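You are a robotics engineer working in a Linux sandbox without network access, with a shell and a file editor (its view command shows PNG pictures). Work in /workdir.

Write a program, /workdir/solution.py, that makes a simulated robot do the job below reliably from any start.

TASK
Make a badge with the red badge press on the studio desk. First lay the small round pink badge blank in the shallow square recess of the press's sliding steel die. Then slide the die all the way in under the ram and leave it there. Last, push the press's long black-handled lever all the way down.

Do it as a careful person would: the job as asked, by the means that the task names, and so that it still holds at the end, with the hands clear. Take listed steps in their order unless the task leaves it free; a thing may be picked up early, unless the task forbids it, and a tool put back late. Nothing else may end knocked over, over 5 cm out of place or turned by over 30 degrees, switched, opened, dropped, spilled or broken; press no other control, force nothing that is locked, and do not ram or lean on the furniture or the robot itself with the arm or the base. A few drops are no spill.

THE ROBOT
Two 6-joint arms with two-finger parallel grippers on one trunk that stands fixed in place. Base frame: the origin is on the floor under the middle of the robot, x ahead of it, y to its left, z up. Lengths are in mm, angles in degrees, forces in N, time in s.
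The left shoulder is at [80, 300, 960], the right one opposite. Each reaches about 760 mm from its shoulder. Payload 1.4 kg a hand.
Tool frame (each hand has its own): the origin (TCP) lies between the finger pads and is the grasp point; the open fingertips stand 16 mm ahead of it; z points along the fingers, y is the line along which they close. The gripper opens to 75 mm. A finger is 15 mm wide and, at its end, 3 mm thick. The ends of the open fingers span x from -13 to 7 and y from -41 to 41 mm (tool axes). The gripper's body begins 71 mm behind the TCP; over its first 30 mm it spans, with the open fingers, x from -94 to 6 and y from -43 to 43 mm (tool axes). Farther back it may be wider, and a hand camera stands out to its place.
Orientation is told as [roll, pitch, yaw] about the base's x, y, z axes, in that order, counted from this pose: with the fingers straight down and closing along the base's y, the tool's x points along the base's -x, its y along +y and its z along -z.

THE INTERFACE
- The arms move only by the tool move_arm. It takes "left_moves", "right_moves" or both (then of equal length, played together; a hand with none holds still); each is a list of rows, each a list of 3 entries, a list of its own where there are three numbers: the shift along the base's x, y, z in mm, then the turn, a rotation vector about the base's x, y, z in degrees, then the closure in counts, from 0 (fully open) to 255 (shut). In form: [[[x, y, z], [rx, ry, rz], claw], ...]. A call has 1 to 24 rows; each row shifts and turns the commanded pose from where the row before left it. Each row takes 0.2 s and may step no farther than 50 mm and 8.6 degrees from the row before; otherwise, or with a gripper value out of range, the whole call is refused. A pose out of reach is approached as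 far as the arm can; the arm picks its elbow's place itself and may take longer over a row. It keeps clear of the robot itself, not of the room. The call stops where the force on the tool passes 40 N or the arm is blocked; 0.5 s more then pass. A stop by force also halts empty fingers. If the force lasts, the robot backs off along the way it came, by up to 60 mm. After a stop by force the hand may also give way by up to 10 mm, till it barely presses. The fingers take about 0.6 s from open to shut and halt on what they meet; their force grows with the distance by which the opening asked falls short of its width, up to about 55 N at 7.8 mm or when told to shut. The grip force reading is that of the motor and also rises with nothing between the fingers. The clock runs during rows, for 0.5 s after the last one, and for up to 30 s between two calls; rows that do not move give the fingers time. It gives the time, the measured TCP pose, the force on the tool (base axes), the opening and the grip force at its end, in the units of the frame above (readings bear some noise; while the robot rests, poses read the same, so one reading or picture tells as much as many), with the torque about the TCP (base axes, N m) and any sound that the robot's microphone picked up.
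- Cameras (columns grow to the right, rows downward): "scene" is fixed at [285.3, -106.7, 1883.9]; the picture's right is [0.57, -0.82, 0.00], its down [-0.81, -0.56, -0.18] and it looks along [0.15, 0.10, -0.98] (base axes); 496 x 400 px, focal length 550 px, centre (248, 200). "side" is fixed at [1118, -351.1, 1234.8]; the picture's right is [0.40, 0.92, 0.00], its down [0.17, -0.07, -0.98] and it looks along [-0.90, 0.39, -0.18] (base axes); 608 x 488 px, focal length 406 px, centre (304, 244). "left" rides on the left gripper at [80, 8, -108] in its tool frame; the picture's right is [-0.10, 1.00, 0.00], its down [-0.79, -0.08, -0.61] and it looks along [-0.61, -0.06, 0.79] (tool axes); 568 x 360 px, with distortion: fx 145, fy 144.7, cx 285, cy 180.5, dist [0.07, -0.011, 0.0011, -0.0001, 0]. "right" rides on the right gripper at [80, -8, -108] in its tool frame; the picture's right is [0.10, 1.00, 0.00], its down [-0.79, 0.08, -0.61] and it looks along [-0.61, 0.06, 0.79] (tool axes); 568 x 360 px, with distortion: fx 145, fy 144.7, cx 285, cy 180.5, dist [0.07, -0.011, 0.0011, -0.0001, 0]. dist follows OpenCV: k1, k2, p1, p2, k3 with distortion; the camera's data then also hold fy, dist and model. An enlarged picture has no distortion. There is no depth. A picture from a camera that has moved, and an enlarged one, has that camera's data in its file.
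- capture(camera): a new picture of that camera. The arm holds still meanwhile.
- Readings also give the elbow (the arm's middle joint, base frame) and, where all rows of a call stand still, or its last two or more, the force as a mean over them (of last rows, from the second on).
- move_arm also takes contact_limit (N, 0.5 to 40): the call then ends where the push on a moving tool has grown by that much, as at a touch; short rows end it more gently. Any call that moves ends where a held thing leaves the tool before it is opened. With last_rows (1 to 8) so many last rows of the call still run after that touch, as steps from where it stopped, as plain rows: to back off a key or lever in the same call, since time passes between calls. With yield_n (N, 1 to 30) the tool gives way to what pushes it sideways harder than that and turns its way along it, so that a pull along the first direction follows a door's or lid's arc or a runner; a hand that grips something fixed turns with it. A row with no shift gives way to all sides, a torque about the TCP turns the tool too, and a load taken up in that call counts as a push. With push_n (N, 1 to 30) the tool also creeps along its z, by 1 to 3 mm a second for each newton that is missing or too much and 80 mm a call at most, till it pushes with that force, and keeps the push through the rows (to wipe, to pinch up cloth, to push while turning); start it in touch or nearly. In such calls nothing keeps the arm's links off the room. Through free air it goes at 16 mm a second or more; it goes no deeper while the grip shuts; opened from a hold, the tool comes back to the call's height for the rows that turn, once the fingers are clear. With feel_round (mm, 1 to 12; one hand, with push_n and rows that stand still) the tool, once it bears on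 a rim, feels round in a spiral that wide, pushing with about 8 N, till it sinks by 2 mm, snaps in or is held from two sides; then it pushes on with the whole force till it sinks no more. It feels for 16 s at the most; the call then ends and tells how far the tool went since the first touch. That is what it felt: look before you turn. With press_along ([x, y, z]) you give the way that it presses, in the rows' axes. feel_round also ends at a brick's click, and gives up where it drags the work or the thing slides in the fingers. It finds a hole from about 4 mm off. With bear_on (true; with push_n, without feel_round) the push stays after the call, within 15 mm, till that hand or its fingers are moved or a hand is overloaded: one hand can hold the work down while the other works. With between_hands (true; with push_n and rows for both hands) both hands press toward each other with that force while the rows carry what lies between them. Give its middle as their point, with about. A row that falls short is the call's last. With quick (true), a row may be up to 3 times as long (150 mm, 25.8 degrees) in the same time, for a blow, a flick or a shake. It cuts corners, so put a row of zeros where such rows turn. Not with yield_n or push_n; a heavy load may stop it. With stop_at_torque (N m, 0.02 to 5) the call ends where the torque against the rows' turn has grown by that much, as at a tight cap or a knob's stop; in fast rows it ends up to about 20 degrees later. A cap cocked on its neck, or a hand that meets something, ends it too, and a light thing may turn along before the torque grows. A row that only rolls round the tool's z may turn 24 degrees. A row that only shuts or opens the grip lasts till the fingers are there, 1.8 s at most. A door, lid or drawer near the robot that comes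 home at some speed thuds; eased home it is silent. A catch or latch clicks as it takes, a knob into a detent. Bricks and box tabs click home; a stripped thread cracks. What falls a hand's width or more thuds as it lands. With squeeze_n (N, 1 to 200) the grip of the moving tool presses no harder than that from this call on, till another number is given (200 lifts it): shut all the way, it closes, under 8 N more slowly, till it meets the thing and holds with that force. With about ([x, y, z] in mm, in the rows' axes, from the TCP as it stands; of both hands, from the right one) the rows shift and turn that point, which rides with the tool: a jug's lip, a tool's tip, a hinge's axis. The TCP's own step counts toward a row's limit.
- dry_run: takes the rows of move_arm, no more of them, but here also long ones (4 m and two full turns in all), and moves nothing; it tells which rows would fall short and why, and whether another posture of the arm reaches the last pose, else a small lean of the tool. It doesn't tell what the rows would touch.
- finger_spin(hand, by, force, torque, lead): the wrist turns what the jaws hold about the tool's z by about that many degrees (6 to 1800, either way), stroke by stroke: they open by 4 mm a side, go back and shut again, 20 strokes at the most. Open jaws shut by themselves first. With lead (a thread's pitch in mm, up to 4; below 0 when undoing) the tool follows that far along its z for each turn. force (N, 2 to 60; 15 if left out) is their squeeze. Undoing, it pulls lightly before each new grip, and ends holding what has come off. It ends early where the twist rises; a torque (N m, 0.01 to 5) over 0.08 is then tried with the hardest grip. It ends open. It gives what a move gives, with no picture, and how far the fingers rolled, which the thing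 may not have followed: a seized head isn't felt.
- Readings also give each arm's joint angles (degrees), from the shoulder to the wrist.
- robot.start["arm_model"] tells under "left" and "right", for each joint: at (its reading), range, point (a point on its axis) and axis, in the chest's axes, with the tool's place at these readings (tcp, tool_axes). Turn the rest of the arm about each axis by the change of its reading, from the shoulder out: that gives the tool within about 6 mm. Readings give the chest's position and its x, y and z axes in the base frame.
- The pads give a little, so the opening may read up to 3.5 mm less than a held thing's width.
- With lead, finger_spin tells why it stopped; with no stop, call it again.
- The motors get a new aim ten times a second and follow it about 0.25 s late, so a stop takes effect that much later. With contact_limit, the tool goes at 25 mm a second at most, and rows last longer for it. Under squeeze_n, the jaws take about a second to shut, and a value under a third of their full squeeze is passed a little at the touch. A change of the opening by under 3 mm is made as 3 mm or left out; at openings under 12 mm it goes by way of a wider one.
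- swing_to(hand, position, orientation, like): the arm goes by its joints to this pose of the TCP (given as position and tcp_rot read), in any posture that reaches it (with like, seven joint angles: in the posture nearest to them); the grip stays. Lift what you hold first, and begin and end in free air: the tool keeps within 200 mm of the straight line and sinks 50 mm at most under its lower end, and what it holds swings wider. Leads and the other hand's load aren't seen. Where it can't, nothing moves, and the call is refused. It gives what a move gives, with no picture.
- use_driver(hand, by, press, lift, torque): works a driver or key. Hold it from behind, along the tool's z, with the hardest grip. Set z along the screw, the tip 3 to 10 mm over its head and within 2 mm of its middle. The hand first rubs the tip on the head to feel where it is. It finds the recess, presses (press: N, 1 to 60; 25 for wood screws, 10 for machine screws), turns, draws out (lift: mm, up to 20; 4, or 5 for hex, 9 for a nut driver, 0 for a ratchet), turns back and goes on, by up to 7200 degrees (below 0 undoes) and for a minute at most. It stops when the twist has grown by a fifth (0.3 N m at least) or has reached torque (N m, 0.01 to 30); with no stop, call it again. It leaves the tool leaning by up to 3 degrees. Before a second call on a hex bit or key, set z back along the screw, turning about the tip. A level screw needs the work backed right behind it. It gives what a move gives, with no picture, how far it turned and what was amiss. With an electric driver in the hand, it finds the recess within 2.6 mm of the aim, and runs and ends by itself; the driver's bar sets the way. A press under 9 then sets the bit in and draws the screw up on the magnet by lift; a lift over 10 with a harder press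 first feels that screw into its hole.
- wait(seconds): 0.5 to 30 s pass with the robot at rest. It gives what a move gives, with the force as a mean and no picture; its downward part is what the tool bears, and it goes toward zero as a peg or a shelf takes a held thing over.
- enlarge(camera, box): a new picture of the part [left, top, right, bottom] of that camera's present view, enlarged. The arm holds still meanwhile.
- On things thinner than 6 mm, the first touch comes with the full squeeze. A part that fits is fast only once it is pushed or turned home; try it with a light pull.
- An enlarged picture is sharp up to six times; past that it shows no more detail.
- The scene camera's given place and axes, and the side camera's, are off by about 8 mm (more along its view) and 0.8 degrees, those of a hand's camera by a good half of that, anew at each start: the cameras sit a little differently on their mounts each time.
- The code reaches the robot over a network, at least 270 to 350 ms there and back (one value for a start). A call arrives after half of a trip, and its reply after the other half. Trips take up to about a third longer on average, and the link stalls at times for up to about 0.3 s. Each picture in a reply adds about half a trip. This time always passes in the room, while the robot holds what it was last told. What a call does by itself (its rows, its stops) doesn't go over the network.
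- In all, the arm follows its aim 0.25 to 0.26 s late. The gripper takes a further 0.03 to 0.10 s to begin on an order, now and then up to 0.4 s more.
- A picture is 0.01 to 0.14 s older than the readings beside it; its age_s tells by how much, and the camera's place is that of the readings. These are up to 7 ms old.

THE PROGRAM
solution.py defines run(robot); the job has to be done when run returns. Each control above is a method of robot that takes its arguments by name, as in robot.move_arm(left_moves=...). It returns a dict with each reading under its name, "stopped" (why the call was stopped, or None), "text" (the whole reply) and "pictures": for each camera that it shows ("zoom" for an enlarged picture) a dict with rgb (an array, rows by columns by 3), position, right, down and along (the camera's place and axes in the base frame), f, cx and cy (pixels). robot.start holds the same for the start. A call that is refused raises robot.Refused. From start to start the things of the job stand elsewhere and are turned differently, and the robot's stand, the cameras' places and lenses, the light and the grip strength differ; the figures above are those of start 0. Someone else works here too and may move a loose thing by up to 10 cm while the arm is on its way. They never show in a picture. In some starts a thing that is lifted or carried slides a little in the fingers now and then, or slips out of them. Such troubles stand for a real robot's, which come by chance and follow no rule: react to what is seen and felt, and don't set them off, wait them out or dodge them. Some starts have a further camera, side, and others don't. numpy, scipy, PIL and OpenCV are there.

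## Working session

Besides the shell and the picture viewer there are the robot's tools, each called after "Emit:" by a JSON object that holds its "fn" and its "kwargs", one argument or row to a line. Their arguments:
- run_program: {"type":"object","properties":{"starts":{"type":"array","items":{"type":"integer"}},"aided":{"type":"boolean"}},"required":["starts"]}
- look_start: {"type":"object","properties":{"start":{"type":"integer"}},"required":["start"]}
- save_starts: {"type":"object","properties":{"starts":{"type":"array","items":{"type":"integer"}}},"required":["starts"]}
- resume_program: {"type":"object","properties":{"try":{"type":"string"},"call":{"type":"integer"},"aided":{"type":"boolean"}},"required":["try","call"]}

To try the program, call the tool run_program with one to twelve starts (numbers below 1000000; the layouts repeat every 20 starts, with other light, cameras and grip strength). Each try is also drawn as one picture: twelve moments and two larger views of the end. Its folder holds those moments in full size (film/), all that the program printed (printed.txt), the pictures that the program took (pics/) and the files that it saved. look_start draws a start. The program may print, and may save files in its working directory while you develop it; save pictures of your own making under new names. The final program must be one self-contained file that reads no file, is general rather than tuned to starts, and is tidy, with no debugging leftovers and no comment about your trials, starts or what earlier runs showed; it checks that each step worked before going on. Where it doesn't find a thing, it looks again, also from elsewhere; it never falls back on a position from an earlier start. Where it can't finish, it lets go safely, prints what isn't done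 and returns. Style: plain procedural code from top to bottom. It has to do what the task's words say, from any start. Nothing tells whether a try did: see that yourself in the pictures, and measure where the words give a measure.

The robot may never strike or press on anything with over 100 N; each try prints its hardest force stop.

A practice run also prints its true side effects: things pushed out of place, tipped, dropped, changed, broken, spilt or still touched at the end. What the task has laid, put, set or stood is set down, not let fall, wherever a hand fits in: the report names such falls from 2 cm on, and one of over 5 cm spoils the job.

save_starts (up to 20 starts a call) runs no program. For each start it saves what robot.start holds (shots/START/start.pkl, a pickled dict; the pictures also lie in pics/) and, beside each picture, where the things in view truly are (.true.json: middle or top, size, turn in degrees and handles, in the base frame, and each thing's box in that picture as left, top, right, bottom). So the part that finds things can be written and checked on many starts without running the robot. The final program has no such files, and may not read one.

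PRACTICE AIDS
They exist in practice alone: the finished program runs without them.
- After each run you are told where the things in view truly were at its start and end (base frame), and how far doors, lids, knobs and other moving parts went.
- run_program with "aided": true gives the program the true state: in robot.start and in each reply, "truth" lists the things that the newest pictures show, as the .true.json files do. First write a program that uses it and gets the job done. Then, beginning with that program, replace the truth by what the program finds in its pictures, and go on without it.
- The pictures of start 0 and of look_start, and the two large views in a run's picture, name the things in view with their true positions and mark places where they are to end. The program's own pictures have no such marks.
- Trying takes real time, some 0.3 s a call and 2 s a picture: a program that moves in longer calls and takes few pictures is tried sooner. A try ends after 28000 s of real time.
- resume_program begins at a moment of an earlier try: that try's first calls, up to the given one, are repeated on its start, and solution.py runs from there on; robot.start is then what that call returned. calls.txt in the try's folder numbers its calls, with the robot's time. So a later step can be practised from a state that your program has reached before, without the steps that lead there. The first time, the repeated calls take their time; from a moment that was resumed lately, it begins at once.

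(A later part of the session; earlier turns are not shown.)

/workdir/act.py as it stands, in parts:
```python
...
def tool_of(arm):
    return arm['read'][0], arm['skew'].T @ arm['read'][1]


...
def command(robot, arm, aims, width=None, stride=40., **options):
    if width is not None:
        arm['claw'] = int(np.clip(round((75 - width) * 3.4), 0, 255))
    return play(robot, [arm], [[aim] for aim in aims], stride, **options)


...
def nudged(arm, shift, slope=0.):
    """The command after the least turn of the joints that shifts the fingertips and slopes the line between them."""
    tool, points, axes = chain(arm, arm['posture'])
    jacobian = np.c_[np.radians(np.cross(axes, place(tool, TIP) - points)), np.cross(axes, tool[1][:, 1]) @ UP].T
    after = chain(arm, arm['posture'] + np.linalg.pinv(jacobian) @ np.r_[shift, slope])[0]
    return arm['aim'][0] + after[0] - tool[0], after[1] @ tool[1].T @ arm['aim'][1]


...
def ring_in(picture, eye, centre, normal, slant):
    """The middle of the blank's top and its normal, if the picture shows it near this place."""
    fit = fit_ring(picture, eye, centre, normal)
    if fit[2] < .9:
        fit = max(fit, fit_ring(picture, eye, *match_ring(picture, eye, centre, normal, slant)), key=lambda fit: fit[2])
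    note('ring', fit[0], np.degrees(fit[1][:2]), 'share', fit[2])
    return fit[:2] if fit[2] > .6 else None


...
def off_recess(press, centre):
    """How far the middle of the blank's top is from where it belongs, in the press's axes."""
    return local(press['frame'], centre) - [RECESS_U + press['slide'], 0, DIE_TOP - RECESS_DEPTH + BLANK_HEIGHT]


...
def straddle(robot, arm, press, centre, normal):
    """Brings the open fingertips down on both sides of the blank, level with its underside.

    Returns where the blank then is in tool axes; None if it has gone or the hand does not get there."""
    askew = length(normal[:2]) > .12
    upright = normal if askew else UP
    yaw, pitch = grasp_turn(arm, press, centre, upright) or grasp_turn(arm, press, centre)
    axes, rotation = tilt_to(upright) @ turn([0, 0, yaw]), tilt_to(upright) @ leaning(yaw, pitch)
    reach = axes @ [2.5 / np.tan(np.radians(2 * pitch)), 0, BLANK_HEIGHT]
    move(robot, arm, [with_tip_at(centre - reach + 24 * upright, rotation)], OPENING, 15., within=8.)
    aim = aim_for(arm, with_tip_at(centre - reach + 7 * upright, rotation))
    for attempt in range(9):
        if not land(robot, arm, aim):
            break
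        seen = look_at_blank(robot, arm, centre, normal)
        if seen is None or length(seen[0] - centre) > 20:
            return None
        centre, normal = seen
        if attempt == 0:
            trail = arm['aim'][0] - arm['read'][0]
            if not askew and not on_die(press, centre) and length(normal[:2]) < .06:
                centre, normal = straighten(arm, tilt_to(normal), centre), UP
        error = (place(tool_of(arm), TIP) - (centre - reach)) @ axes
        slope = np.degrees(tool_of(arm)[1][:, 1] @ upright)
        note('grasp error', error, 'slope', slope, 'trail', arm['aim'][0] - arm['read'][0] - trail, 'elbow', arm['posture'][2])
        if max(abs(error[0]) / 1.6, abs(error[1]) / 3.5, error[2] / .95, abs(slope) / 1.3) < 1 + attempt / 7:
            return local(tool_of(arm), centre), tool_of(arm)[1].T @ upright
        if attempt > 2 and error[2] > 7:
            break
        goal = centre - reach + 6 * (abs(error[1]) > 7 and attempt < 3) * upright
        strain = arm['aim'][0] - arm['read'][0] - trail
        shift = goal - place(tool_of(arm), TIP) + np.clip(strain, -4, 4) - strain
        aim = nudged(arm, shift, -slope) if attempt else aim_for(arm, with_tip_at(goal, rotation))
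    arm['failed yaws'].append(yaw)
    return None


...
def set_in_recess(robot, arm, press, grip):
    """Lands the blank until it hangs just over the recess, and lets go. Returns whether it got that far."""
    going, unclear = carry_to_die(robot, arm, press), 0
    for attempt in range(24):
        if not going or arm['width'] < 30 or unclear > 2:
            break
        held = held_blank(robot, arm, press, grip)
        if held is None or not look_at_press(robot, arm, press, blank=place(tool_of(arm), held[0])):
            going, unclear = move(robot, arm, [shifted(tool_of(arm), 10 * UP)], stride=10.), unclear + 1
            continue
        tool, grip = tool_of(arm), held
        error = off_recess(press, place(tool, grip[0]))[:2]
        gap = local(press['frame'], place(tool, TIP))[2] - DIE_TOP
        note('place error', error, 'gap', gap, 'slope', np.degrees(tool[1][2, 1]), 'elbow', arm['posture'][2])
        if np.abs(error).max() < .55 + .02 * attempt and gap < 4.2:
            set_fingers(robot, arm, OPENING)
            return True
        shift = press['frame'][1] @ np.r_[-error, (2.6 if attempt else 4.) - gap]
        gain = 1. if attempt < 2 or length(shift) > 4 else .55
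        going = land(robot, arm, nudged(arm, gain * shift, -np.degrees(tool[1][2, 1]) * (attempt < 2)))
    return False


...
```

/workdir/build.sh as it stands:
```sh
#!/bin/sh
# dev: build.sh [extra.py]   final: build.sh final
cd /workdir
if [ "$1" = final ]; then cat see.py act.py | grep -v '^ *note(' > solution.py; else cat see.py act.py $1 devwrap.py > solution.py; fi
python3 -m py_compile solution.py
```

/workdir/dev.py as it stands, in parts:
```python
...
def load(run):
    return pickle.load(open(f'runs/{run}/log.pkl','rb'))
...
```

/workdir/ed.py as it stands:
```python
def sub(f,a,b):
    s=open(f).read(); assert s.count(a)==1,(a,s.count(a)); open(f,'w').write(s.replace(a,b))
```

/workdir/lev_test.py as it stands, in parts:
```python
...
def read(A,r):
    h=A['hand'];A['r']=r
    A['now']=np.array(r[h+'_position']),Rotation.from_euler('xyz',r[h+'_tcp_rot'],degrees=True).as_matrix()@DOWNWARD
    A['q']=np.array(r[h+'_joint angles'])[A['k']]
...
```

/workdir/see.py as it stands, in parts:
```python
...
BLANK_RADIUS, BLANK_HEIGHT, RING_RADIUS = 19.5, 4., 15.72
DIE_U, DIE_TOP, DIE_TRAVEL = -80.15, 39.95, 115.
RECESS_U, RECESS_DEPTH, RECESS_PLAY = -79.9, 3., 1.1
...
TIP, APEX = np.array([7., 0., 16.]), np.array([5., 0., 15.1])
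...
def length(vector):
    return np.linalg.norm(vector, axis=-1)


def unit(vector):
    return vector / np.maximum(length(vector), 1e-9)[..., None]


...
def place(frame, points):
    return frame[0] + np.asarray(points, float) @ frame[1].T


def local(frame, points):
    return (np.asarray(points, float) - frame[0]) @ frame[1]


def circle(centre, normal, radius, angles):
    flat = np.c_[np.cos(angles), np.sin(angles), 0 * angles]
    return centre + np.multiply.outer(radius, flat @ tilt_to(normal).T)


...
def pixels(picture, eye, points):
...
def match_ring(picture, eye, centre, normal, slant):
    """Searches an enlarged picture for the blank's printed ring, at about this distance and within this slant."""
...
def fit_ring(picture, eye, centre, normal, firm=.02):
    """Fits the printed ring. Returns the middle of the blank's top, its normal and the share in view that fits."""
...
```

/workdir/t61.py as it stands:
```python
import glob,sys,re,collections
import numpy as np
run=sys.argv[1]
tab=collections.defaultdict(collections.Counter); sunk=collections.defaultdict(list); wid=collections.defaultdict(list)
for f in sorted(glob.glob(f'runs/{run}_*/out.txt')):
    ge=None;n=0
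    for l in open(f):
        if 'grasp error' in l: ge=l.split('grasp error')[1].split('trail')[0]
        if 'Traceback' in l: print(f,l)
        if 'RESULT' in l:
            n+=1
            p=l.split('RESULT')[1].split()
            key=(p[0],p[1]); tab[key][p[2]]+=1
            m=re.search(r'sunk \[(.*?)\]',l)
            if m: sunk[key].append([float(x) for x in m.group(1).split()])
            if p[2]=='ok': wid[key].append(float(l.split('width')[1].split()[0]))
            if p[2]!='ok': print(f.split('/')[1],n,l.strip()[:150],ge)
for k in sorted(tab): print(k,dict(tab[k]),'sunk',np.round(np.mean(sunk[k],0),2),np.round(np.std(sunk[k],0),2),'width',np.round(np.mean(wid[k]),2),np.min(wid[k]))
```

Emit:
{"fn": "run_program", "kwargs": {
  "starts": [1051,1037,429,448],
  "aided": true
}}

```text
start 1051: the program ran to its end; ended at 1228 s after 788 calls; force stops 0; side effects: badger die was not taken as far as it goes; picture: runs/066_start1051/film.png
truly, at the start (base frame, mm): badge blank middle [628.0, 181.0, 747.0], turned 128.0 degrees; badge press die cup top [573.0, -78.0, 782.0], turned -135.0 degrees; badge press die middle [570.0, -75.0, 774.0], slid to 0.0 (shut 0.0, open 115.0); badge press lever middle [628.0, -133.0, 1084.0], turned to -0.0 degrees (shut 0.0, open 55.0); plectrum middle [425.0, -126.0, 746.0], turned -135.0 degrees; badge press ram middle [654.0, -159.0, 845.0], slid to 0.0 (shut 0.0, open 29.0); badge press middle [629.0, -134.0, 840.0], turned -135.0 degrees
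truly, at the end (base frame, mm): badge blank middle [636.0, 184.0, 747.0], turned 141.0 degrees; badge press die cup top [573.0, -78.0, 782.0], turned -135.0 degrees; badge press die middle [570.0, -75.0, 774.0], slid to 0.0 (shut 0.0, open 115.0); badge press lever middle [628.0, -133.0, 1084.0], turned to -0.0 degrees (shut 0.0, open 55.0); speaker wedge middle [863.0, 254.0, 781.0], turned -14.0 degrees; keyboard pitch wheel middle [822.0, -56.0, 804.0], turned to -0.0 degrees (shut -40.0, open 40.0); near monitor speaker middle [870.0, 279.0, 960.0], turned -14.0 degrees; keyboard modulation wheel middle [837.0, -71.0, 804.0], turned to -0.0 degrees (shut -40.0, open 40.0); badge press middle [629.0, -134.0, 840.0], turned -135.0 degrees; badge press ram middle [654.0, -159.0, 845.0], slid to 0.0 (shut 0.0, open 29.0); c two key middle [855.0, -93.0, 798.0], slid to -0.0 (shut 0.0, open 9.0); c sharp two key middle [886.0, -81.0, 804.0], slid to -0.0 (shut 0.0, open 9.0); plectrum middle [425.0, -126.0, 746.0], turned -135.0 degrees; keyboard rec button middle [950.0, -19.0, 814.0], slid to -0.0 (shut 0.0, open 2.0); d two key middle [867.0, -116.0, 798.0], slid to -0.0 (shut 0.0, open 9.0); d sharp two key middle [902.0, -98.0, 804.0], slid to -0.0 (shut 0.0, open 9.0)
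truly, parts that move: badge press die slides from 0 (shut) to 115 (open) mm: 0 at the start, 0 to 0 on the way, 0 at the end; badge press lever turns from 0 (shut) to 55 (open) degrees: -0 at the start, -0 to -0 on the way, -0 at the end; badge press ram slides from 0 (shut) to 29 (open) mm: 0 at the start, 0 to 0 on the way, 0 at the end; keyboard pitch wheel turns from -40 (shut) to 40 (open) degrees: -0 at the start, -0 to -0 on the way, -0 at the end; keyboard modulation wheel turns from -40 (shut) to 40 (open) degrees: -0 at the start, -0 to -0 on the way, -0 at the end; c two key slides from 0 (shut) to 9 (open) mm: -0 at the start, -0 to -0 on the way, -0 at the end; d two key slides from 0 (shut) to 9 (open) mm: -0 at the start, -0 to -0 on the way, -0 at the end; c sharp two key slides from 0 (shut) to 9 (open) mm: -0 at the start, -0 to -0 on the way, -0 at the end

start 1037: the program ran to its end; ended at 1124 s after 779 calls; force stops 0; side effects: badger die was not taken as far as it goes; picture: runs/066_start1037/film.png
truly, at the start (base frame, mm): badge blank middle [605.0, 119.0, 747.0], turned -177.0 degrees; badge press die cup top [573.0, -78.0, 782.0], turned -135.0 degrees; badge press die middle [570.0, -75.0, 774.0], slid to 0.0 (shut 0.0, open 115.0); badge press lever middle [628.0, -133.0, 1084.0], turned to -0.0 degrees (shut 0.0, open 55.0); plectrum middle [425.0, -126.0, 746.0], turned -135.0 degrees; badge press ram middle [654.0, -159.0, 845.0], slid to 0.0 (shut 0.0, open 29.0); badge press middle [629.0, -134.0, 840.0], turned -135.0 degrees
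truly, at the end (base frame, mm): badge blank middle [615.0, 119.0, 747.0], turned 176.0 degrees; badge press die cup top [573.0, -78.0, 782.0], turned -135.0 degrees; badge press die middle [570.0, -75.0, 774.0], slid to 0.0 (shut 0.0, open 115.0); badge press lever middle [628.0, -133.0, 1084.0], turned to -0.0 degrees (shut 0.0, open 55.0); speaker wedge middle [863.0, 254.0, 781.0], turned -14.0 degrees; keyboard pitch wheel middle [822.0, -56.0, 804.0], turned to -0.0 degrees (shut -40.0, open 40.0); badge press middle [629.0, -134.0, 840.0], turned -135.0 degrees; badge press ram middle [654.0, -159.0, 845.0], slid to 0.0 (shut 0.0, open 29.0); keyboard modulation wheel middle [837.0, -71.0, 804.0], turned to -0.0 degrees (shut -40.0, open 40.0); plectrum middle [425.0, -126.0, 746.0], turned -135.0 degrees; c two key middle [855.0, -93.0, 798.0], slid to -0.0 (shut 0.0, open 9.0); c sharp two key middle [886.0, -81.0, 804.0], slid to -0.0 (shut 0.0, open 9.0); d two key middle [867.0, -116.0, 798.0], slid to -0.0 (shut 0.0, open 9.0); near monitor speaker middle [870.0, 279.0, 960.0], turned -14.0 degrees; music keyboard power button middle [957.0, 59.0, 814.0], slid to -0.0 (shut 0.0, open 2.0); d sharp two key middle [902.0, -98.0, 804.0], slid to -0.0 (shut 0.0, open 9.0)
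truly, parts that move: badge press die slides from 0 (shut) to 115 (open) mm: 0 at the start, 0 to 0 on the way, 0 at the end; badge press lever turns from 0 (shut) to 55 (open) degrees: -0 at the start, -0 to -0 on the way, -0 at the end; badge press ram slides from 0 (shut) to 29 (open) mm: 0 at the start, 0 to 0 on the way, 0 at the end; keyboard pitch wheel turns from -40 (shut) to 40 (open) degrees: -0 at the start, -0 to -0 on the way, -0 at the end; keyboard modulation wheel turns from -40 (shut) to 40 (open) degrees: -0 at the start, -0 to -0 on the way, -0 at the end; c two key slides from 0 (shut) to 9 (open) mm: -0 at the start, -0 to -0 on the way, -0 at the end; d two key slides from 0 (shut) to 9 (open) mm: -0 at the start, -0 to -0 on the way, -0 at the end; c sharp two key slides from 0 (shut) to 9 (open) mm: -0 at the start, -0 to -0 on the way, -0 at the end

start 429: the program ran to its end; ended at 1133 s after 759 calls; force stops 0; side effects: badger die was not taken as far as it goes; picture: runs/066_start429/film.png
truly, at the start (base frame, mm): badge blank middle [508.0, 69.0, 747.0], turned -28.0 degrees; badge press die cup top [502.0, -148.0, 782.0], turned -135.0 degrees; badge press die middle [499.0, -145.0, 774.0], slid to 0.0 (shut 0.0, open 115.0); badge press lever middle [558.0, -204.0, 1084.0], turned to -0.0 degrees (shut 0.0, open 55.0); plectrum middle [354.0, -197.0, 746.0], turned -135.0 degrees; badge press ram middle [583.0, -230.0, 845.0], slid to 0.0 (shut 0.0, open 29.0); badge press middle [559.0, -205.0, 840.0], turned -135.0 degrees; keyboard pitch wheel middle [752.0, -127.0, 804.0], turned to -0.0 degrees (shut -40.0, open 40.0); keyboard modulation wheel middle [767.0, -141.0, 804.0], turned to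 -0.0 degrees (shut -40.0, open 40.0); near monitor speaker middle [799.0, 209.0, 960.0], turned -14.0 degrees; c two key middle [784.0, -164.0, 798.0], slid to -0.0 (shut 0.0, open 9.0); d two key middle [796.0, -187.0, 798.0], slid to -0.0 (shut 0.0, open 9.0); speaker wedge middle [793.0, 183.0, 781.0], turned -14.0 degrees; e two key middle [819.0, -199.0, 798.0], slid to -0.0 (shut 0.0, open 9.0)
truly, at the end (base frame, mm): badge blank middle [520.0, 67.0, 747.0], turned 47.0 degrees; badge press die cup top [502.0, -148.0, 782.0], turned -135.0 degrees; badge press die middle [499.0, -145.0, 774.0], slid to 0.0 (shut 0.0, open 115.0); badge press lever middle [558.0, -204.0, 1084.0], turned to -0.0 degrees (shut 0.0, open 55.0); speaker wedge middle [793.0, 183.0, 781.0], turned -14.0 degrees; badge press middle [559.0, -205.0, 840.0], turned -135.0 degrees; keyboard pitch wheel middle [752.0, -127.0, 804.0], turned to -0.0 degrees (shut -40.0, open 40.0); badge press ram middle [583.0, -230.0, 845.0], slid to 0.0 (shut 0.0, open 29.0); plectrum middle [354.0, -197.0, 746.0], turned -135.0 degrees; keyboard modulation wheel middle [767.0, -141.0, 804.0], turned to -0.0 degrees (shut -40.0, open 40.0); c two key middle [784.0, -164.0, 798.0], slid to -0.0 (shut 0.0, open 9.0); near monitor speaker middle [799.0, 209.0, 960.0], turned -14.0 degrees; c sharp two key middle [815.0, -152.0, 804.0], slid to -0.0 (shut 0.0, open 9.0); d two key middle [796.0, -187.0, 798.0], slid to -0.0 (shut 0.0, open 9.0); music keyboard power button middle [886.0, -12.0, 814.0], slid to -0.0 (shut 0.0, open 2.0); d sharp two key middle [832.0, -168.0, 804.0], slid to -0.0 (shut 0.0, open 9.0)
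truly, parts that move: badge press die slides from 0 (shut) to 115 (open) mm: 0 at the start, 0 to 0 on the way, 0 at the end; badge press lever turns from 0 (shut) to 55 (open) degrees: -0 at the start, -0 to -0 on the way, -0 at the end; badge press ram slides from 0 (shut) to 29 (open) mm: 0 at the start, 0 to 0 on the way, 0 at the end; keyboard pitch wheel turns from -40 (shut) to 40 (open) degrees: -0 at the start, -0 to -0 on the way, -0 at the end; keyboard modulation wheel turns from -40 (shut) to 40 (open) degrees: -0 at the start, -0 to -0 on the way, -0 at the end; c two key slides from 0 (shut) to 9 (open) mm: -0 at the start, -0 to -0 on the way, -0 at the end; d two key slides from 0 (shut) to 9 (open) mm: -0 at the start, -0 to -0 on the way, -0 at the end; e two key slides from 0 (shut) to 9 (open) mm: -0 at the start, -0 to -0 on the way, -0 at the end

start 448: the program ran to its end; ended at 1077 s after 737 calls; force stops 0; side effects: badger die was not taken as far as it goes; picture: runs/066_start448/film.png
truly, at the start (base frame, mm): badge blank middle [468.0, -18.0, 747.0], turned -36.0 degrees; badge press die cup top [502.0, -148.0, 782.0], turned -135.0 degrees; badge press die middle [499.0, -145.0, 774.0], slid to 0.0 (shut 0.0, open 115.0); badge press lever middle [558.0, -204.0, 1084.0], turned to -0.0 degrees (shut 0.0, open 55.0); plectrum middle [354.0, -197.0, 746.0], turned -135.0 degrees; badge press ram middle [583.0, -230.0, 845.0], slid to 0.0 (shut 0.0, open 29.0); badge press middle [559.0, -205.0, 840.0], turned -135.0 degrees; keyboard pitch wheel middle [752.0, -127.0, 804.0], turned to -0.0 degrees (shut -40.0, open 40.0); keyboard modulation wheel middle [767.0, -141.0, 804.0], turned to -0.0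 degrees (shut -40.0, open 40.0); near monitor speaker middle [799.0, 209.0, 960.0], turned -14.0 degrees; c two key middle [784.0, -164.0, 798.0], slid to -0.0 (shut 0.0, open 9.0); d two key middle [796.0, -187.0, 798.0], slid to -0.0 (shut 0.0, open 9.0); speaker wedge middle [793.0, 183.0, 781.0], turned -14.0 degrees; e two key middle [819.0, -199.0, 798.0], slid to -0.0 (shut 0.0, open 9.0)
truly, at the end (base frame, mm): badge blank middle [530.0, 35.0, 747.0], turned -104.0 degrees; badge press die cup top [502.0, -148.0, 782.0], turned -135.0 degrees; badge press die middle [499.0, -145.0, 774.0], slid to 0.0 (shut 0.0, open 115.0); badge press lever middle [558.0, -204.0, 1084.0], turned to -0.0 degrees (shut 0.0, open 55.0); badge press middle [559.0, -205.0, 840.0], turned -135.0 degrees; badge press ram middle [583.0, -230.0, 845.0], slid to 0.0 (shut 0.0, open 29.0); keyboard pitch wheel middle [752.0, -127.0, 804.0], turned to -0.0 degrees (shut -40.0, open 40.0); plectrum middle [354.0, -197.0, 746.0], turned -135.0 degrees; speaker wedge middle [793.0, 183.0, 781.0], turned -14.0 degrees; keyboard modulation wheel middle [767.0, -141.0, 804.0], turned to -0.0 degrees (shut -40.0, open 40.0); c two key middle [784.0, -164.0, 798.0], slid to -0.0 (shut 0.0, open 9.0); c sharp two key middle [815.0, -152.0, 804.0], slid to -0.0 (shut 0.0, open 9.0); d two key middle [796.0, -187.0, 798.0], slid to -0.0 (shut 0.0, open 9.0); music keyboard power button middle [886.0, -12.0, 814.0], slid to -0.0 (shut 0.0, open 2.0); d sharp two key middle [832.0, -168.0, 804.0], slid to -0.0 (shut 0.0, open 9.0); near monitor speaker middle [799.0, 209.0, 960.0], turned -14.0 degrees
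truly, parts that move: badge press die slides from 0 (shut) to 115 (open) mm: 0 at the start, 0 to 0 on the way, 0 at the end; badge press lever turns from 0 (shut) to 55 (open) degrees: -0 at the start, -0 to -0 on the way, -0 at the end; badge press ram slides from 0 (shut) to 29 (open) mm: 0 at the start, 0 to 0 on the way, 0 at the end; keyboard pitch wheel turns from -40 (shut) to 40 (open) degrees: -0 at the start, -0 to -0 on the way, -0 at the end; keyboard modulation wheel turns from -40 (shut) to 40 (open) degrees: -0 at the start, -0 to -0 on the way, -0 at the end; c two key slides from 0 (shut) to 9 (open) mm: -0 at the start, -0 to -0 on the way, -0 at the end; d two key slides from 0 (shut) to 9 (open) mm: -0 at the start, -0 to -0 on the way, -0 at the end; e two key slides from 0 (shut) to 9 (open) mm: -0 at the start, -0 to -0 on the way, -0 at the end
```

```bash
cd /workdir; python3 t61.py 066 | cut -c1-200; cat > t64.py <<'E'
import glob,sys,re,collections
import numpy as np
T=collections.defaultdict(list)
for f in sorted(glob.glob(f'runs/{sys.argv[1]}_*/out.txt')):
    for l in open(f):
        if 'grasp error' in l: ge=[float(x) for x in re.search(r'\[(.*?)\]',l).group(1).split()]
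        if 'RESULT' in l and ' ok ' in l:
            p=l.split('RESULT')[1].split(); pitch=float(l.split('pitch')[1].split()[0])
            v=[[float(x) for x in m.split()] for m in re.findall(r'\[(.*?)\]',l)]
            s,c=np.sin(np.radians(pitch)),np.cos(np.radians(pitch))
            def fh(h): return [-h[0]*c+h[2]*s, -h[0]*s-h[2]*c]
            T[(int(round(pitch/9)*9),p[0],p[1])].append([v[0][2]+ge[2],*fh(v[1]),*fh(v[2]),float(l.split('width')[1].split()[0])])
for k in sorted(T): print(k,len(T[k]),'floor,fwd0,top0,fwd1,top1,width',np.round(np.median(T[k],0),2),np.round(np.std(T[k],0),2))
E
python3 t64.py 066
```

```text
066_start1037 1 #46 RESULT 9 0.00 lift pitch 48.08 sunk [-0.92 -0.06 -2.00] width 36.70 h0 None h1 None  [-0.37 1.84 -0.44] slope -0.24 
066_start1037 2 #64 RESULT 5 -1.50 carry pitch 50.23 sunk [-1.14 0.49 -1.44] width 37.10 h0 [-2.59 -0.06 -4.94] h1 None  [1.60 -1.26 -0.18] slope 0.19 
066_start1037 3 #81 RESULT 9 -1.50 lift pitch 48.48 sunk [0.80 0.45 -1.08] width 37.10 h0 None h1 None  [-0.32 0.61 -0.97] slope 0.06 
066_start1037 9 #187 RESULT 9 -1.50 lift pitch 47.47 sunk [-0.37 -0.61 -1.16] width 36.70 h0 None h1 None  [0.84 0.35 -0.93] slope 0.11 
066_start1037 14 #278 RESULT 5 -1.50 carry pitch 32.06 sunk [-0.70 -0.18 -1.04] width 37.10 h0 [-3.81 -0.03 -3.09] h1 None  [-0.43 -2.51 0.60] slope 0.28 
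066_start1037 32 #612 RESULT 5 -1.50 carry pitch 49.21 sunk [0.35 -0.16 -1.54] width 37.10 h0 [-3.81 -0.04 -3.78] h1 None  [-0.38 0.26 -0.25] slope 0.03 
066_start1037 33 #629 RESULT 9 -1.50 lift pitch 47.91 sunk [-1.10 -0.25 -1.60] width 36.70 h0 None h1 None  [1.17 0.92 -0.49] slope 0.09 
066_start1037 34 #644 RESULT 5 -3.00 lift pitch 47.58 sunk [-1.49 0.19 -2.44] width 37.10 h0 None h1 None  [1.27 -0.75 0.99] slope 0.05 
066_start1051 2 #48 RESULT 9 0.00 lift pitch 47.34 sunk [2.22 0.43 -1.71] width 36.70 h0 None h1 None  [-1.66 -0.49 -0.59] slope -0.13 
066_start1051 5 #102 RESULT 5 -3.00 lift pitch 47.67 sunk [-0.24 0.76 -1.24] width 37.40 h0 None h1 None  [-1.35 -1.22 -0.71] slope 0.09 
066_start1051 7 #135 RESULT 5 0.00 lift pitch 48.10 sunk [0.35 0.45 -1.22] width 37.10 h0 None h1 None  [0.28 -0.07 -1.05] slope -0.03 
066_start1051 10 #189 RESULT 9 -1.50 lift pitch 47.44 sunk [0.30 0.10 -1.61] width 37.10 h0 None h1 None  [-1.63 -0.42 -0.71] slope 0.14 
066_start1051 20 #377 RESULT 9 0.00 lift pitch 47.93 sunk [-0.89 0.64 -3.09] width 36.70 h0 None h1 None  [0.73 -0.79 0.60] slope 0.06 
066_start1051 22 #414 RESULT 9 -1.50 lift pitch 47.55 sunk [1.19 0.15 -2.17] width 37.10 h0 None h1 None  [-0.91 -0.05 -0.14] slope -0.10 
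066_start1051 23 #429 RESULT 5 -3.00 lift pitch 47.59 sunk [-1.61 0.28 -2.75] width 37.40 h0 None h1 None  [0.07 -1.13 0.73] slope -0.03 
066_start1051 31 #578 RESULT 5 0.00 lift pitch 46.96 sunk [-0.33 0.37 -1.98] width 36.70 h0 None h1 None  [-0.48 -0.82 -0.05] slope 0.01 
066_start1051 34 #627 RESULT 9 -1.50 close pitch 49.47 sunk [0.17 0.26 -2.23] width 0.00 h0 None h1 None  [0.26 0.36 0.22] slope -0.08 
066_start429 13 #249 RESULT 5 0.00 carry pitch 32.43 sunk [-0.58 -0.26 0.18] width 35.40 h0 [1.43 -0.02 -4.23] h1 None  [-0.14 0.13 0.12] slope 0.22 
066_start448 1 #30 RESULT 5 0.00 carry pitch 48.91 sunk [0.61 0.65 0.17] width 37.20 h0 [-2.24 -0.01 -5.24] h1 None  [-0.69 -2.58 -1.07] slope -0.00 
066_start448 7 #129 RESULT 5 0.00 carry pitch 48.00 sunk [-1.16 0.10 -0.57] width 36.90 h0 [-3.84 -0.20 -3.46] h1 None  [-0.21 0.33 -0.45] slope 0.04 
066_start448 14 #246 RESULT 9 0.00 carry pitch 31.32 sunk [-0.57 -0.50 -0.09] width 33.50 h0 [4.42 0.08 -6.92] h1 None  [0.45 0.98 -0.11] slope 0.18 
066_start448 16 #282 RESULT 9 -1.50 carry pitch 32.18 sunk [-0.36 -0.09 -0.11] width 35.90 h0 [0.68 -0.09 -5.46] h1 None  [0.94 1.33 0.38] slope 0.08 
066_start448 18 #317 RESULT 9 -3.00 carry pitch 31.81 sunk [-0.42 -0.32 0.13] width 36.90 h0 [-3.01 -0.12 -3.34] h1 None  [-0.00 0.19 -0.21] slope -0.01 
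066_start448 22 #381 RESULT 9 -1.50 carry pitch 48.39 sunk [0.04 0.68 -1.97] width 36.90 h0 [-3.09 -0.22 -4.36] h1 None  [-0.56 -1.63 0.75] slope -0.01 
066_start448 36 #620 RESULT 9 -3.00 carry pitch 49.64 sunk [0.94 0.34 -0.06] width 36.90 h0 [-3.86 -0.21 -3.51] h1 None  [-1.79 0.86 -1.11] slope 0.04 
('5', '-1.50') {'carry': 3, 'ok': 25} sunk [-0.66  0.03 -1.03] [0.54 0.24 0.63] width 37.22 36.8
('5', '-3.00') {'ok': 25, 'lift': 3} sunk [-0.68  0.09 -1.03] [0.62 0.31 0.83] width 37.25 36.7
('5', '0.00') {'ok': 22, 'lift': 2, 'carry': 3} sunk [-0.49  0.15 -0.71] [0.53 0.32 0.63] width 36.95 36.4
('9', '-1.50') {'lift': 5, 'ok': 20, 'close': 1, 'carry': 2} sunk [-0.37  0.04 -1.17] [0.66 0.38 0.74] width 37.04 36.0
('9', '-3.00') {'ok': 26, 'carry': 2} sunk [-0.16  0.08 -1.05] [0.6  0.35 0.77] width 37.2 36.8
('9', '0.00') {'lift': 3, 'ok': 24, 'carry': 1} sunk [-0.13  0.1  -1.16] [0.88 0.36 0.8 ] width 36.64 34.3
(27, '5', '-1.50') 4 floor,fwd0,top0,fwd1,top1,width [ 0.06  1.69  4.38  1.69  4.37 37.05] [0.11 1.09 0.12 1.12 0.11 0.35]
(27, '5', '-3.00') 2 floor,fwd0,top0,fwd1,top1,width [-0.08  2.58  4.28  2.52  4.3  37.2 ] [0.07 1.7  0.14 1.7  0.14 0.3 ]
(27, '5', '0.00') 2 floor,fwd0,top0,fwd1,top1,width [-0.2  -0.07  4.39 -0.06  4.38 36.85] [0.16 1.22 0.03 1.24 0.01 0.05]
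(27, '9', '-1.50') 2 floor,fwd0,top0,fwd1,top1,width [-0.43 -0.13  4.42 -0.14  4.41 36.95] [0.4  0.85 0.22 0.83 0.22 0.15]
(27, '9', '0.00') 1 floor,fwd0,top0,fwd1,top1,width [-0.21 -3.97  4.14 -4.01  4.16 36.8 ] [0. 0. 0. 0. 0. 0.]
(36, '5', '-1.50') 5 floor,fwd0,top0,fwd1,top1,width [-0.54  0.59  4.62  0.53  4.13 37.1 ] [0.18 0.88 0.32 0.86 0.95 0.28]
(36, '5', '-3.00') 7 floor,fwd0,top0,fwd1,top1,width [-0.59  1.7   4.27  1.71  4.28 37.1 ] [0.18 0.8  0.28 0.78 0.27 0.4 ]
(36, '5', '0.00') 7 floor,fwd0,top0,fwd1,top1,width [-0.58 -0.69  4.39 -0.69  4.4  37.1 ] [0.19 1.06 0.34 1.08 0.34 0.27]
(36, '9', '-1.50') 5 floor,fwd0,top0,fwd1,top1,width [-0.79 -1.05  4.26 -1.16  4.26 37.1 ] [0.34 1.05 0.17 1.07 1.26 0.13]
(36, '9', '-3.00') 8 floor,fwd0,top0,fwd1,top1,width [-0.68 -0.1   4.45 -0.05  4.46 37.1 ] [0.37 1.47 0.19 1.46 0.19 0.39]
(36, '9', '0.00') 6 floor,fwd0,top0,fwd1,top1,width [-0.69 -2.94  4.05 -2.88  3.97 36.7 ] [0.28 1.44 0.12 1.39 0.23 0.9 ]
(45, '5', '-1.50') 14 floor,fwd0,top0,fwd1,top1,width [-1.23e+00  2.00e-02  5.19e+00 -8.00e-02  5.18e+00  3.71e+01] [0.45 1.1  0.31 1.05 0.3  0.41]
(45, '5', '-3.00') 15 floor,fwd0,top0,fwd1,top1,width [-1.17  1.92  5.21  1.94  5.21 37.1 ] [0.34 1.49 0.89 1.51 0.9  0.46]
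(45, '5', '0.00') 11 floor,fwd0,top0,fwd1,top1,width [-1.3  -2.09  5.04 -2.46  5.03 36.9 ] [0.31 1.36 0.31 1.37 0.35 0.25]
(45, '9', '-1.50') 11 floor,fwd0,top0,fwd1,top1,width [-1.4  -1.01  5.1  -1.19  5.04 37.  ] [0.44 1.63 0.4  1.68 0.49 0.47]
(45, '9', '-3.00') 13 floor,fwd0,top0,fwd1,top1,width [-1.57 -0.23  5.25 -0.2   5.23 37.1 ] [0.44 1.18 0.34 1.18 0.53 0.39]
(45, '9', '0.00') 17 floor,fwd0,top0,fwd1,top1,width [-1.4  -3.26  5.18 -3.12  5.16 36.8 ] [0.49 1.39 0.23 1.46 0.24 0.56]
(54, '5', '-1.50') 2 floor,fwd0,top0,fwd1,top1,width [-1.86  0.11  5.11  0.33  5.05 37.25] [0.25 0.94 0.02 1.1  0.   0.15]
(54, '5', '-3.00') 1 floor,fwd0,top0,fwd1,top1,width [-2.11  0.77  5.14  0.9   5.11 37.4 ] [0. 0. 0. 0. 0. 0.]
(54, '5', '0.00') 2 floor,fwd0,top0,fwd1,top1,width [-1.76 -1.22  5.1  -1.4   5.12 37.1 ] [0.06 0.69 0.1  0.54 0.12 0.  ]
(54, '9', '-1.50') 2 floor,fwd0,top0,fwd1,top1,width [-1.3  -2.09  5.24 -2.14  5.25 37.45] [0.13 0.55 0.07 0.54 0.08 0.55]
(54, '9', '-3.00') 5 floor,fwd0,top0,fwd1,top1,width [-2.05 -1.13  5.18 -1.71  5.27 37.1 ] [0.14 0.35 0.14 0.41 0.19 0.4 ]
```

```bash
cd /workdir && cat > t65.py <<'E'
import glob,sys
for f in sorted(glob.glob(f'runs/{sys.argv[1]}_*/out.txt')):
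    L=open(f).read().split('\n')
    for i,l in enumerate(L):
        if 'RESULT' in l and (' carry ' in l or ' close ' in l):
            print(f.split('/')[1],l.split(' pitch')[0],'|',' | '.join(x.split(' ',1)[1].strip()[:70] for x in L[i-2:i] if 'held [' not in x))
E
python3 t65.py 066; grep -B12 '#627 RESULT' runs/066_start1051/out.txt | cut -c1-120 | tail -6
```

```text
066_start1037 #64 RESULT 5 -1.50 carry | truth 90.60 [611.0, 119.0, 781.0] 7 0.00 -0.00 [629.0, -134.0, 840.0] | ring [604.62 117.75 787.07] [-6.10 2.78] share 0.60
066_start1037 #278 RESULT 5 -1.50 carry | truth 395.60 [617.0, 117.0, 779.0] 6 0.00 -0.00 [629.0, -134.0, 840.0] | ring [618.80 114.73 750.34] [0.21 -0.05] share 0.86
066_start1037 #612 RESULT 5 -1.50 carry | truth 884.00 [613.0, 117.0, 780.0] 4 0.00 -0.00 [629.0, -134.0, 840.0] | ring [617.36 115.02 783.67] [-7.01 5.96] share 0.28
066_start1051 #627 RESULT 9 -1.50 close | !! ['stopped in row 1 (left hand): the held thing left the tool; the c | truth 978.20 [618.0, 189.0, 747.0] 0 0.00 -0.00 [629.0, -134.0, 840.0]
066_start429 #249 RESULT 5 0.00 carry | !! ['stopped in row 8 (left hand): the held thing left the tool; the c | truth 375.60 [496.0, 71.0, 747.0] 0 0.00 -0.00 [559.0, -205.0, 840.0]
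066_start448 #30 RESULT 5 0.00 carry | !! ['stopped in row 6 (left hand): the held thing left the tool; the c | truth 46.50 [474.0, 4.0, 747.0] 0 0.00 -0.00 [559.0, -205.0, 840.0]
066_start448 #129 RESULT 5 0.00 carry | truth 189.80 [530.0, 38.0, 775.0] 4 0.00 -0.00 [559.0, -205.0, 840.0] | ring [595.04 -1.22 757.09] [15.39 -9.27] share 0.00
066_start448 #246 RESULT 9 0.00 carry | !! ['stopped in row 4 (left hand): the held thing left the tool; the c | truth 363.50 [511.0, 39.0, 747.0] 0 0.00 -0.00 [559.0, -205.0, 840.0]
066_start448 #282 RESULT 9 -1.50 carry | !! ['stopped in row 8 (left hand): the held thing left the tool; the c | truth 418.60 [516.0, 49.0, 747.0] 0 0.00 -0.00 [559.0, -205.0, 840.0]
066_start448 #317 RESULT 9 -3.00 carry | !! ['stopped in row 8 (left hand): the held thing left the tool; the c | truth 471.80 [529.0, 35.0, 747.0] 0 0.00 -0.00 [559.0, -205.0, 840.0]
066_start448 #381 RESULT 9 -1.50 carry | truth 564.00 [527.0, 40.0, 776.0] 3 0.00 -0.00 [559.0, -205.0, 840.0] | ring [568.01 9.99 765.89] [8.10 -3.74] share 0.38
066_start448 #620 RESULT 9 -3.00 carry | truth 910.00 [529.0, 39.0, 776.0] 6 0.00 -0.00 [559.0, -205.0, 840.0] | ring [578.72 1.32 764.81] [11.90 -0.35] share 0.45
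#623 grasp error [-0.32 1.51 6.37] slope 0.10 trail [0.22 -0.99 -0.33] elbow 87.80
#625 ring [635.66 184.96 747.68] [0.02 0.04] share 1.00
#625 grasp error [0.26 0.36 0.22] slope -0.08 trail [-0.14 -1.44 -0.51] elbow 87.30
#627   !! ['stopped in row 1 (left hand): the held thing left the tool; the commanded pose is now the measured one']
#627   truth 978.20 [618.0, 189.0, 747.0] 0 0.00 -0.00 [629.0, -134.0, 840.0]
#627 RESULT 9 -1.50 close pitch 49.47 sunk [0.17 0.26 -2.23] width 0.00 h0 None h1 None
```

```bash
cd /workdir && cat > t66.py <<'E'
import pickle,glob,sys
import numpy as np
from PIL import Image, ImageDraw
exec(open('see.py').read())
fails=[]; allr=[]
for f in sorted(glob.glob('runs/066_*/rings.pkl')):
    for r in pickle.load(open(f,'rb')):
        if r[4]==16.: allr.append(r)
fails=[r for r in allr if r[5] is None]
print(len(allr),len(fails))
pickle.dump(allr,open('held.pkl','wb'))
W,H=426,200; ims=[]
for k,(p,eye,c,n,s,_) in enumerate(fails):
    im=Image.fromarray(np.uint8(p['rgb'])); d=ImageDraw.Draw(im)
    for q in pixels(p,eye,circle(c,n,RING_RADIUS,np.linspace(0,6.28,16))): d.ellipse([q[0]-1,q[1]-1,q[0]+1,q[1]+1],fill=(0,255,0))
    im=im.crop((114,100,454,260)).resize((W,H))
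    g=np.degrees(np.arcsin(unit(eye[0]-c)@n))
    ImageDraw.Draw(im).text((4,4),f'{k} graze {g:.1f}',fill=(255,255,0)); ims.append(im)
ims=ims[:15]
M=Image.new('RGB',(3*W,(len(ims)+2)//3*H))
for i,im in enumerate(ims): M.paste(im,(i%3*W,i//3*H))
M.save('m.png')
E
python3 t66.py
```

```text
314 18
```

View /workdir/m.png

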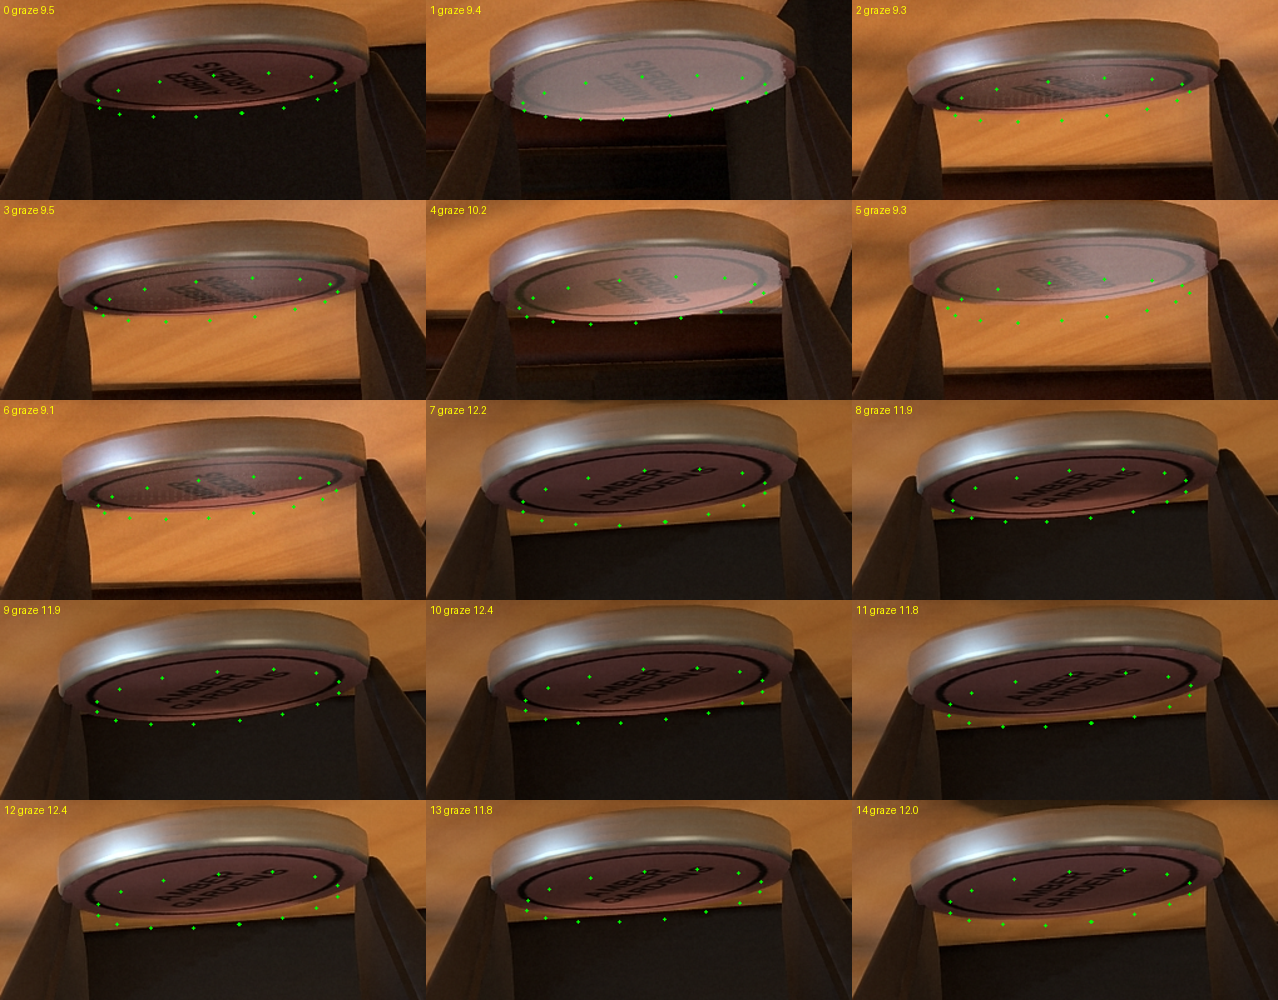

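```bash
cd /workdir && python3 t64.py 065 | cut -c1-140; cat > t67.py <<'E'
import pickle,time
exec(open('see.py').read())
A=pickle.load(open('held.pkl','rb'))
out=[]
for k,(p,eye,c,n,s,seen) in enumerate(A):
    if k%2 and seen is not None and k%4!=1: continue
    t=time.process_time()
    fits=[fit_ring(p,eye,c+h*n,n) for h in (0,-1,1,-2,2,-3,3)]
    first=next((i for i,f in enumerate(fits) if f[2]>=.9),None)
    b=max(fits,key=lambda f:f[2])
    g=np.degrees(np.arcsin(unit(eye[0]-c)@n))
    out.append((k%2,g,(b[0]-c)@n,b[2],-1 if first is None else first,seen is None, 0 if seen is None else length(seen[0]-b[0])))
    if seen is None or b[2]<.9 or length(seen[0]-b[0])>.7: print(k,'graze %.1f'%g,'none' if seen is None else 'diff %.2f'%length(seen[0]-b[0]),np.round([f[2] for f in fits],2),'dh %.1f'%((b[0]-c)@n),'t %.2f'%(time.process_time()-t))
o=np.array(out,float)
for lo,hi in((0,14),(14,22),(22,40)):
    m=(o[:,1]>lo)&(o[:,1]<=hi); print(lo,hi,m.sum(),'dh pct',np.round(np.percentile(o[m,2],[5,25,50,75,95]),1),np.bincount((o[m,4]+1).astype(int)))
E
python3 t67.py
```

```text
(45, '0', '-1.50') 15 floor,fwd0,top0,fwd1,top1,width [-0.33  0.89  4.93  0.96  4.76 36.8 ] [0.48 3.03 0.69 2.87 1.07 0.4 ]
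(45, '0', '0.00') 13 floor,fwd0,top0,fwd1,top1,width [-0.07 -0.64  4.24 -0.68  4.23 36.8 ] [0.61 0.89 0.76 1.02 0.78 0.34]
(45, '0', '1.50') 16 floor,fwd0,top0,fwd1,top1,width [-0.4  -2.46  4.4  -2.43  4.29 36.8 ] [0.63 0.56 0.64 0.7  0.59 0.14]
(45, '5', '-1.50') 13 floor,fwd0,top0,fwd1,top1,width [-1.96 -1.41  5.18 -0.93  5.13 36.8 ] [0.3  3.37 0.63 2.68 0.8  0.35]
(45, '5', '0.00') 14 floor,fwd0,top0,fwd1,top1,width [-1.91 -2.68  5.16 -2.77  5.15 36.8 ] [0.17 3.66 0.48 4.   0.53 0.29]
(45, '5', '1.50') 13 floor,fwd0,top0,fwd1,top1,width [-1.91 -3.97  5.11 -4.01  5.1  36.8 ] [0.28 1.12 0.17 1.07 0.37 0.04]
(54, '0', '-1.50') 2 floor,fwd0,top0,fwd1,top1,width [-0.27  0.52  3.92  0.91  3.48 37.2 ] [0.39 0.52 0.01 0.74 0.38 0.2 ]
(54, '0', '0.00') 2 floor,fwd0,top0,fwd1,top1,width [ 0.43 -1.63  3.41 -1.69  3.4  36.9 ] [0.2  0.5  0.08 0.44 0.08 0.1 ]
(54, '5', '-1.50') 1 floor,fwd0,top0,fwd1,top1,width [-1.92 -4.34  5.72  1.98  5.31 36.8 ] [0. 0. 0. 0. 0. 0.]
(54, '5', '0.00') 2 floor,fwd0,top0,fwd1,top1,width [-1.51 -2.2   5.27 -1.51  5.18 36.95] [0.19 0.54 0.01 0.49 0.02 0.15]
(54, '5', '1.50') 1 floor,fwd0,top0,fwd1,top1,width [-1.47 -3.48  4.89 -2.97  4.83 36.8 ] [0. 0. 0. 0. 0. 0.]
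0 graze 9.5 none [0.13 1.   0.12 1.   0.   1.   0.  ] dh -1.3 t 0.23
2 graze 9.4 none [0.6  0.86 0.   0.86 0.   0.86 0.  ] dh -1.9 t 0.15
3 graze 9.3 none [0.35 1.   0.   1.   0.   0.5  0.  ] dh -1.1 t 0.14
14 graze 9.5 none [0.  1.  0.  1.  0.  0.4 0. ] dh -0.7 t 0.16
24 graze 27.5 diff 35.84 [0. 0. 0. 0. 0. 0. 0.] dh 0.0 t 0.02
32 graze 9.8 diff 0.00 [0.88 0.57 0.88 0.35 0.   0.   0.  ] dh 0.0 t 0.25
60 graze 10.2 none [0.28 1.   0.   1.   0.   1.   0.  ] dh -1.9 t 0.13
61 graze 9.3 none [0. 0. 0. 1. 0. 1. 0.] dh -2.7 t 0.06
62 graze 9.1 none [0.53 1.   0.   1.   0.   0.4  0.  ] dh -1.1 t 0.12
79 graze 12.2 none [0.29 1.   0.16 1.   0.   1.   0.  ] dh -1.2 t 0.17
84 graze 11.9 none [0.27 1.   0.14 1.   0.13 0.4  0.15] dh -0.9 t 0.33
87 graze 11.9 none [0.26 1.   0.1  1.   0.15 0.39 0.13] dh -1.2 t 0.34
92 graze 12.4 none [0.22 1.   0.15 1.   0.1  1.   0.11] dh -1.2 t 0.30
111 graze 11.8 none [0.2 1.  0.  1.  0.  1.  0. ] dh -1.3 t 0.17
114 graze 12.4 none [0.18 1.   0.11 1.   0.13 1.   0.  ] dh -1.4 t 0.28
115 graze 11.8 none [0.26 0.52 0.14 1.   0.   1.   0.  ] dh -1.5 t 0.27
130 graze 12.0 none [0.28 1.   0.27 1.   0.12 0.63 0.  ] dh -1.0 t 0.31
246 graze 10.2 none [0.   0.54 0.25 1.   0.   1.   0.  ] dh -2.5 t 0.16
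273 graze 9.7 none [0.   1.   0.29 1.   0.   1.   0.  ] dh -1.9 t 0.19
301 graze 9.9 none [0.17 0.25 0.19 1.   0.   1.   0.22] dh -3.1 t 0.22
0 14 136 dh pct [-1.6 -0.5 -0.   0.   0.3] [  2 112  17   0   5]
14 22 36 dh pct [-1.1 -0.4 -0.   0.1  0.3] [ 0 34  2]
22 40 69 dh pct [-0.7 -0.  -0.   0.   0.5] [ 1 67  1]
```

```bash
cd /workdir && python3 - <<'E'
from ed import sub
f='act.py'
sub(f,"""    fit = fit_ring(picture, eye, centre, normal)
    if fit[2] < .9:
        fit = max(fit, fit_ring(picture, eye, *match_ring(picture, eye, centre, normal, slant)), key=lambda fit: fit[2])
""","""    fit = fit_ring(picture, eye, centre, normal)
    for rise in (-1, 1, -2, 2, -3, None):
        if fit[2] < .9:
            guess = (centre + rise * normal, normal) if rise else match_ring(picture, eye, centre, normal, slant)
            fit = max(fit, fit_ring(picture, eye, *guess), key=lambda fit: fit[2])
""")
sub(f,"""    \"\"\"Brings the open fingertips down on both sides of the blank, level with its underside.
""","""    \"\"\"Sets the open fingertips down on both sides of the blank, a little short of its middle, and leans on them lightly.
""")
sub(f,"reach = axes @ [2.5 / np.tan(np.radians(2 * pitch)), 0, BLANK_HEIGHT]","reach = axes @ [3 + 2.5 / np.tan(np.radians(2 * pitch)), 0, BLANK_HEIGHT]")
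sub(f,"""< 1 + attempt / 7:
            return local(tool_of(arm), centre), tool_of(arm)[1].T @ upright
""","""< 1 + attempt / 7:
            grip = local(tool_of(arm), centre), tool_of(arm)[1].T @ upright
            command(robot, arm, [nudged(arm, -5 * upright)], stride=3.)
            return grip
""")
sub(f,"""        error = off_recess(press, place(tool, grip[0]))[:2]
        gap = local(press['frame'], place(tool, TIP))[2] - DIE_TOP
""","""        error = off_recess(press, place(tool, grip[0]))
        error, gap = error[:2], min(error[2] - RECESS_DEPTH, local(press['frame'], place(tool, TIP))[2] + 1 - DIE_TOP)
""")
E
grep 'place error' runs/061_start406/out.txt | cut -c1-90 | head -20; grep ' seat ' runs/061_start406/out.txt; for r in runs/06[013]_*; do echo -n "$(grep -c 'place error' $r/out.txt) "; done; ./build.sh
```

```text
#62 place error [-10.16 -2.35] gap 2.56 slope -1.61 elbow 49.70
#65 place error [5.95 -6.12] gap 14.11 slope 0.85 elbow 49.20
#68 place error [0.98 1.25] gap 3.33 slope 0.05 elbow 48.90
#71 place error [0.46 3.04] gap 4.29 slope 0.20 elbow 48.50
#74 place error [0.46 -0.60] gap 4.54 slope 0.17 elbow 48.90
#77 place error [-0.80 -2.13] gap 0.23 slope 0.19 elbow 49.30
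#80 place error [2.10 -0.67] gap 3.39 slope 0.22 elbow 48.70
#83 place error [-0.46 -0.73] gap 3.85 slope 0.03 elbow 49.10
#86 place error [0.34 1.71] gap 3.23 slope 0.31 elbow 49.20
#89 place error [1.08 -0.23] gap 4.33 slope 0.38 elbow 49.10
#92 place error [0.49 2.14] gap -0.06 slope 0.09 elbow 47.90
#95 place error [-1.16 -0.66] gap 2.60 slope 0.22 elbow 49.40
#98 place error [-0.69 -2.18] gap 0.67 slope 0.14 elbow 49.60
#101 place error [-1.11 1.97] gap 1.86 slope 0.11 elbow 49.80
#104 place error [1.29 0.26] gap 5.54 slope 0.35 elbow 48.90
#107 place error [2.25 0.09] gap 5.63 slope 0.52 elbow 48.90
#110 place error [-1.01 0.06] gap 0.36 slope 0.26 elbow 49.40
#113 place error [-0.74 -0.40] gap 2.89 slope 0.43 elbow 49.90
#132 place error [-8.82 0.10] gap 11.18 slope -0.48 elbow 53.00
#135 place error [6.00 -1.71] gap 25.91 slope 1.47 elbow 52.20
#46 seat [-151.48 120.67 -38.07] tilt 0.89
#118 seat [-1.11 -0.48 2.25] tilt 4.31
#143 seat [0.56 -0.14 0.70] tilt 0.13
3 4 6 7 4 7 4 7 4 21 6 6 5 11 11 3 3 3 
```

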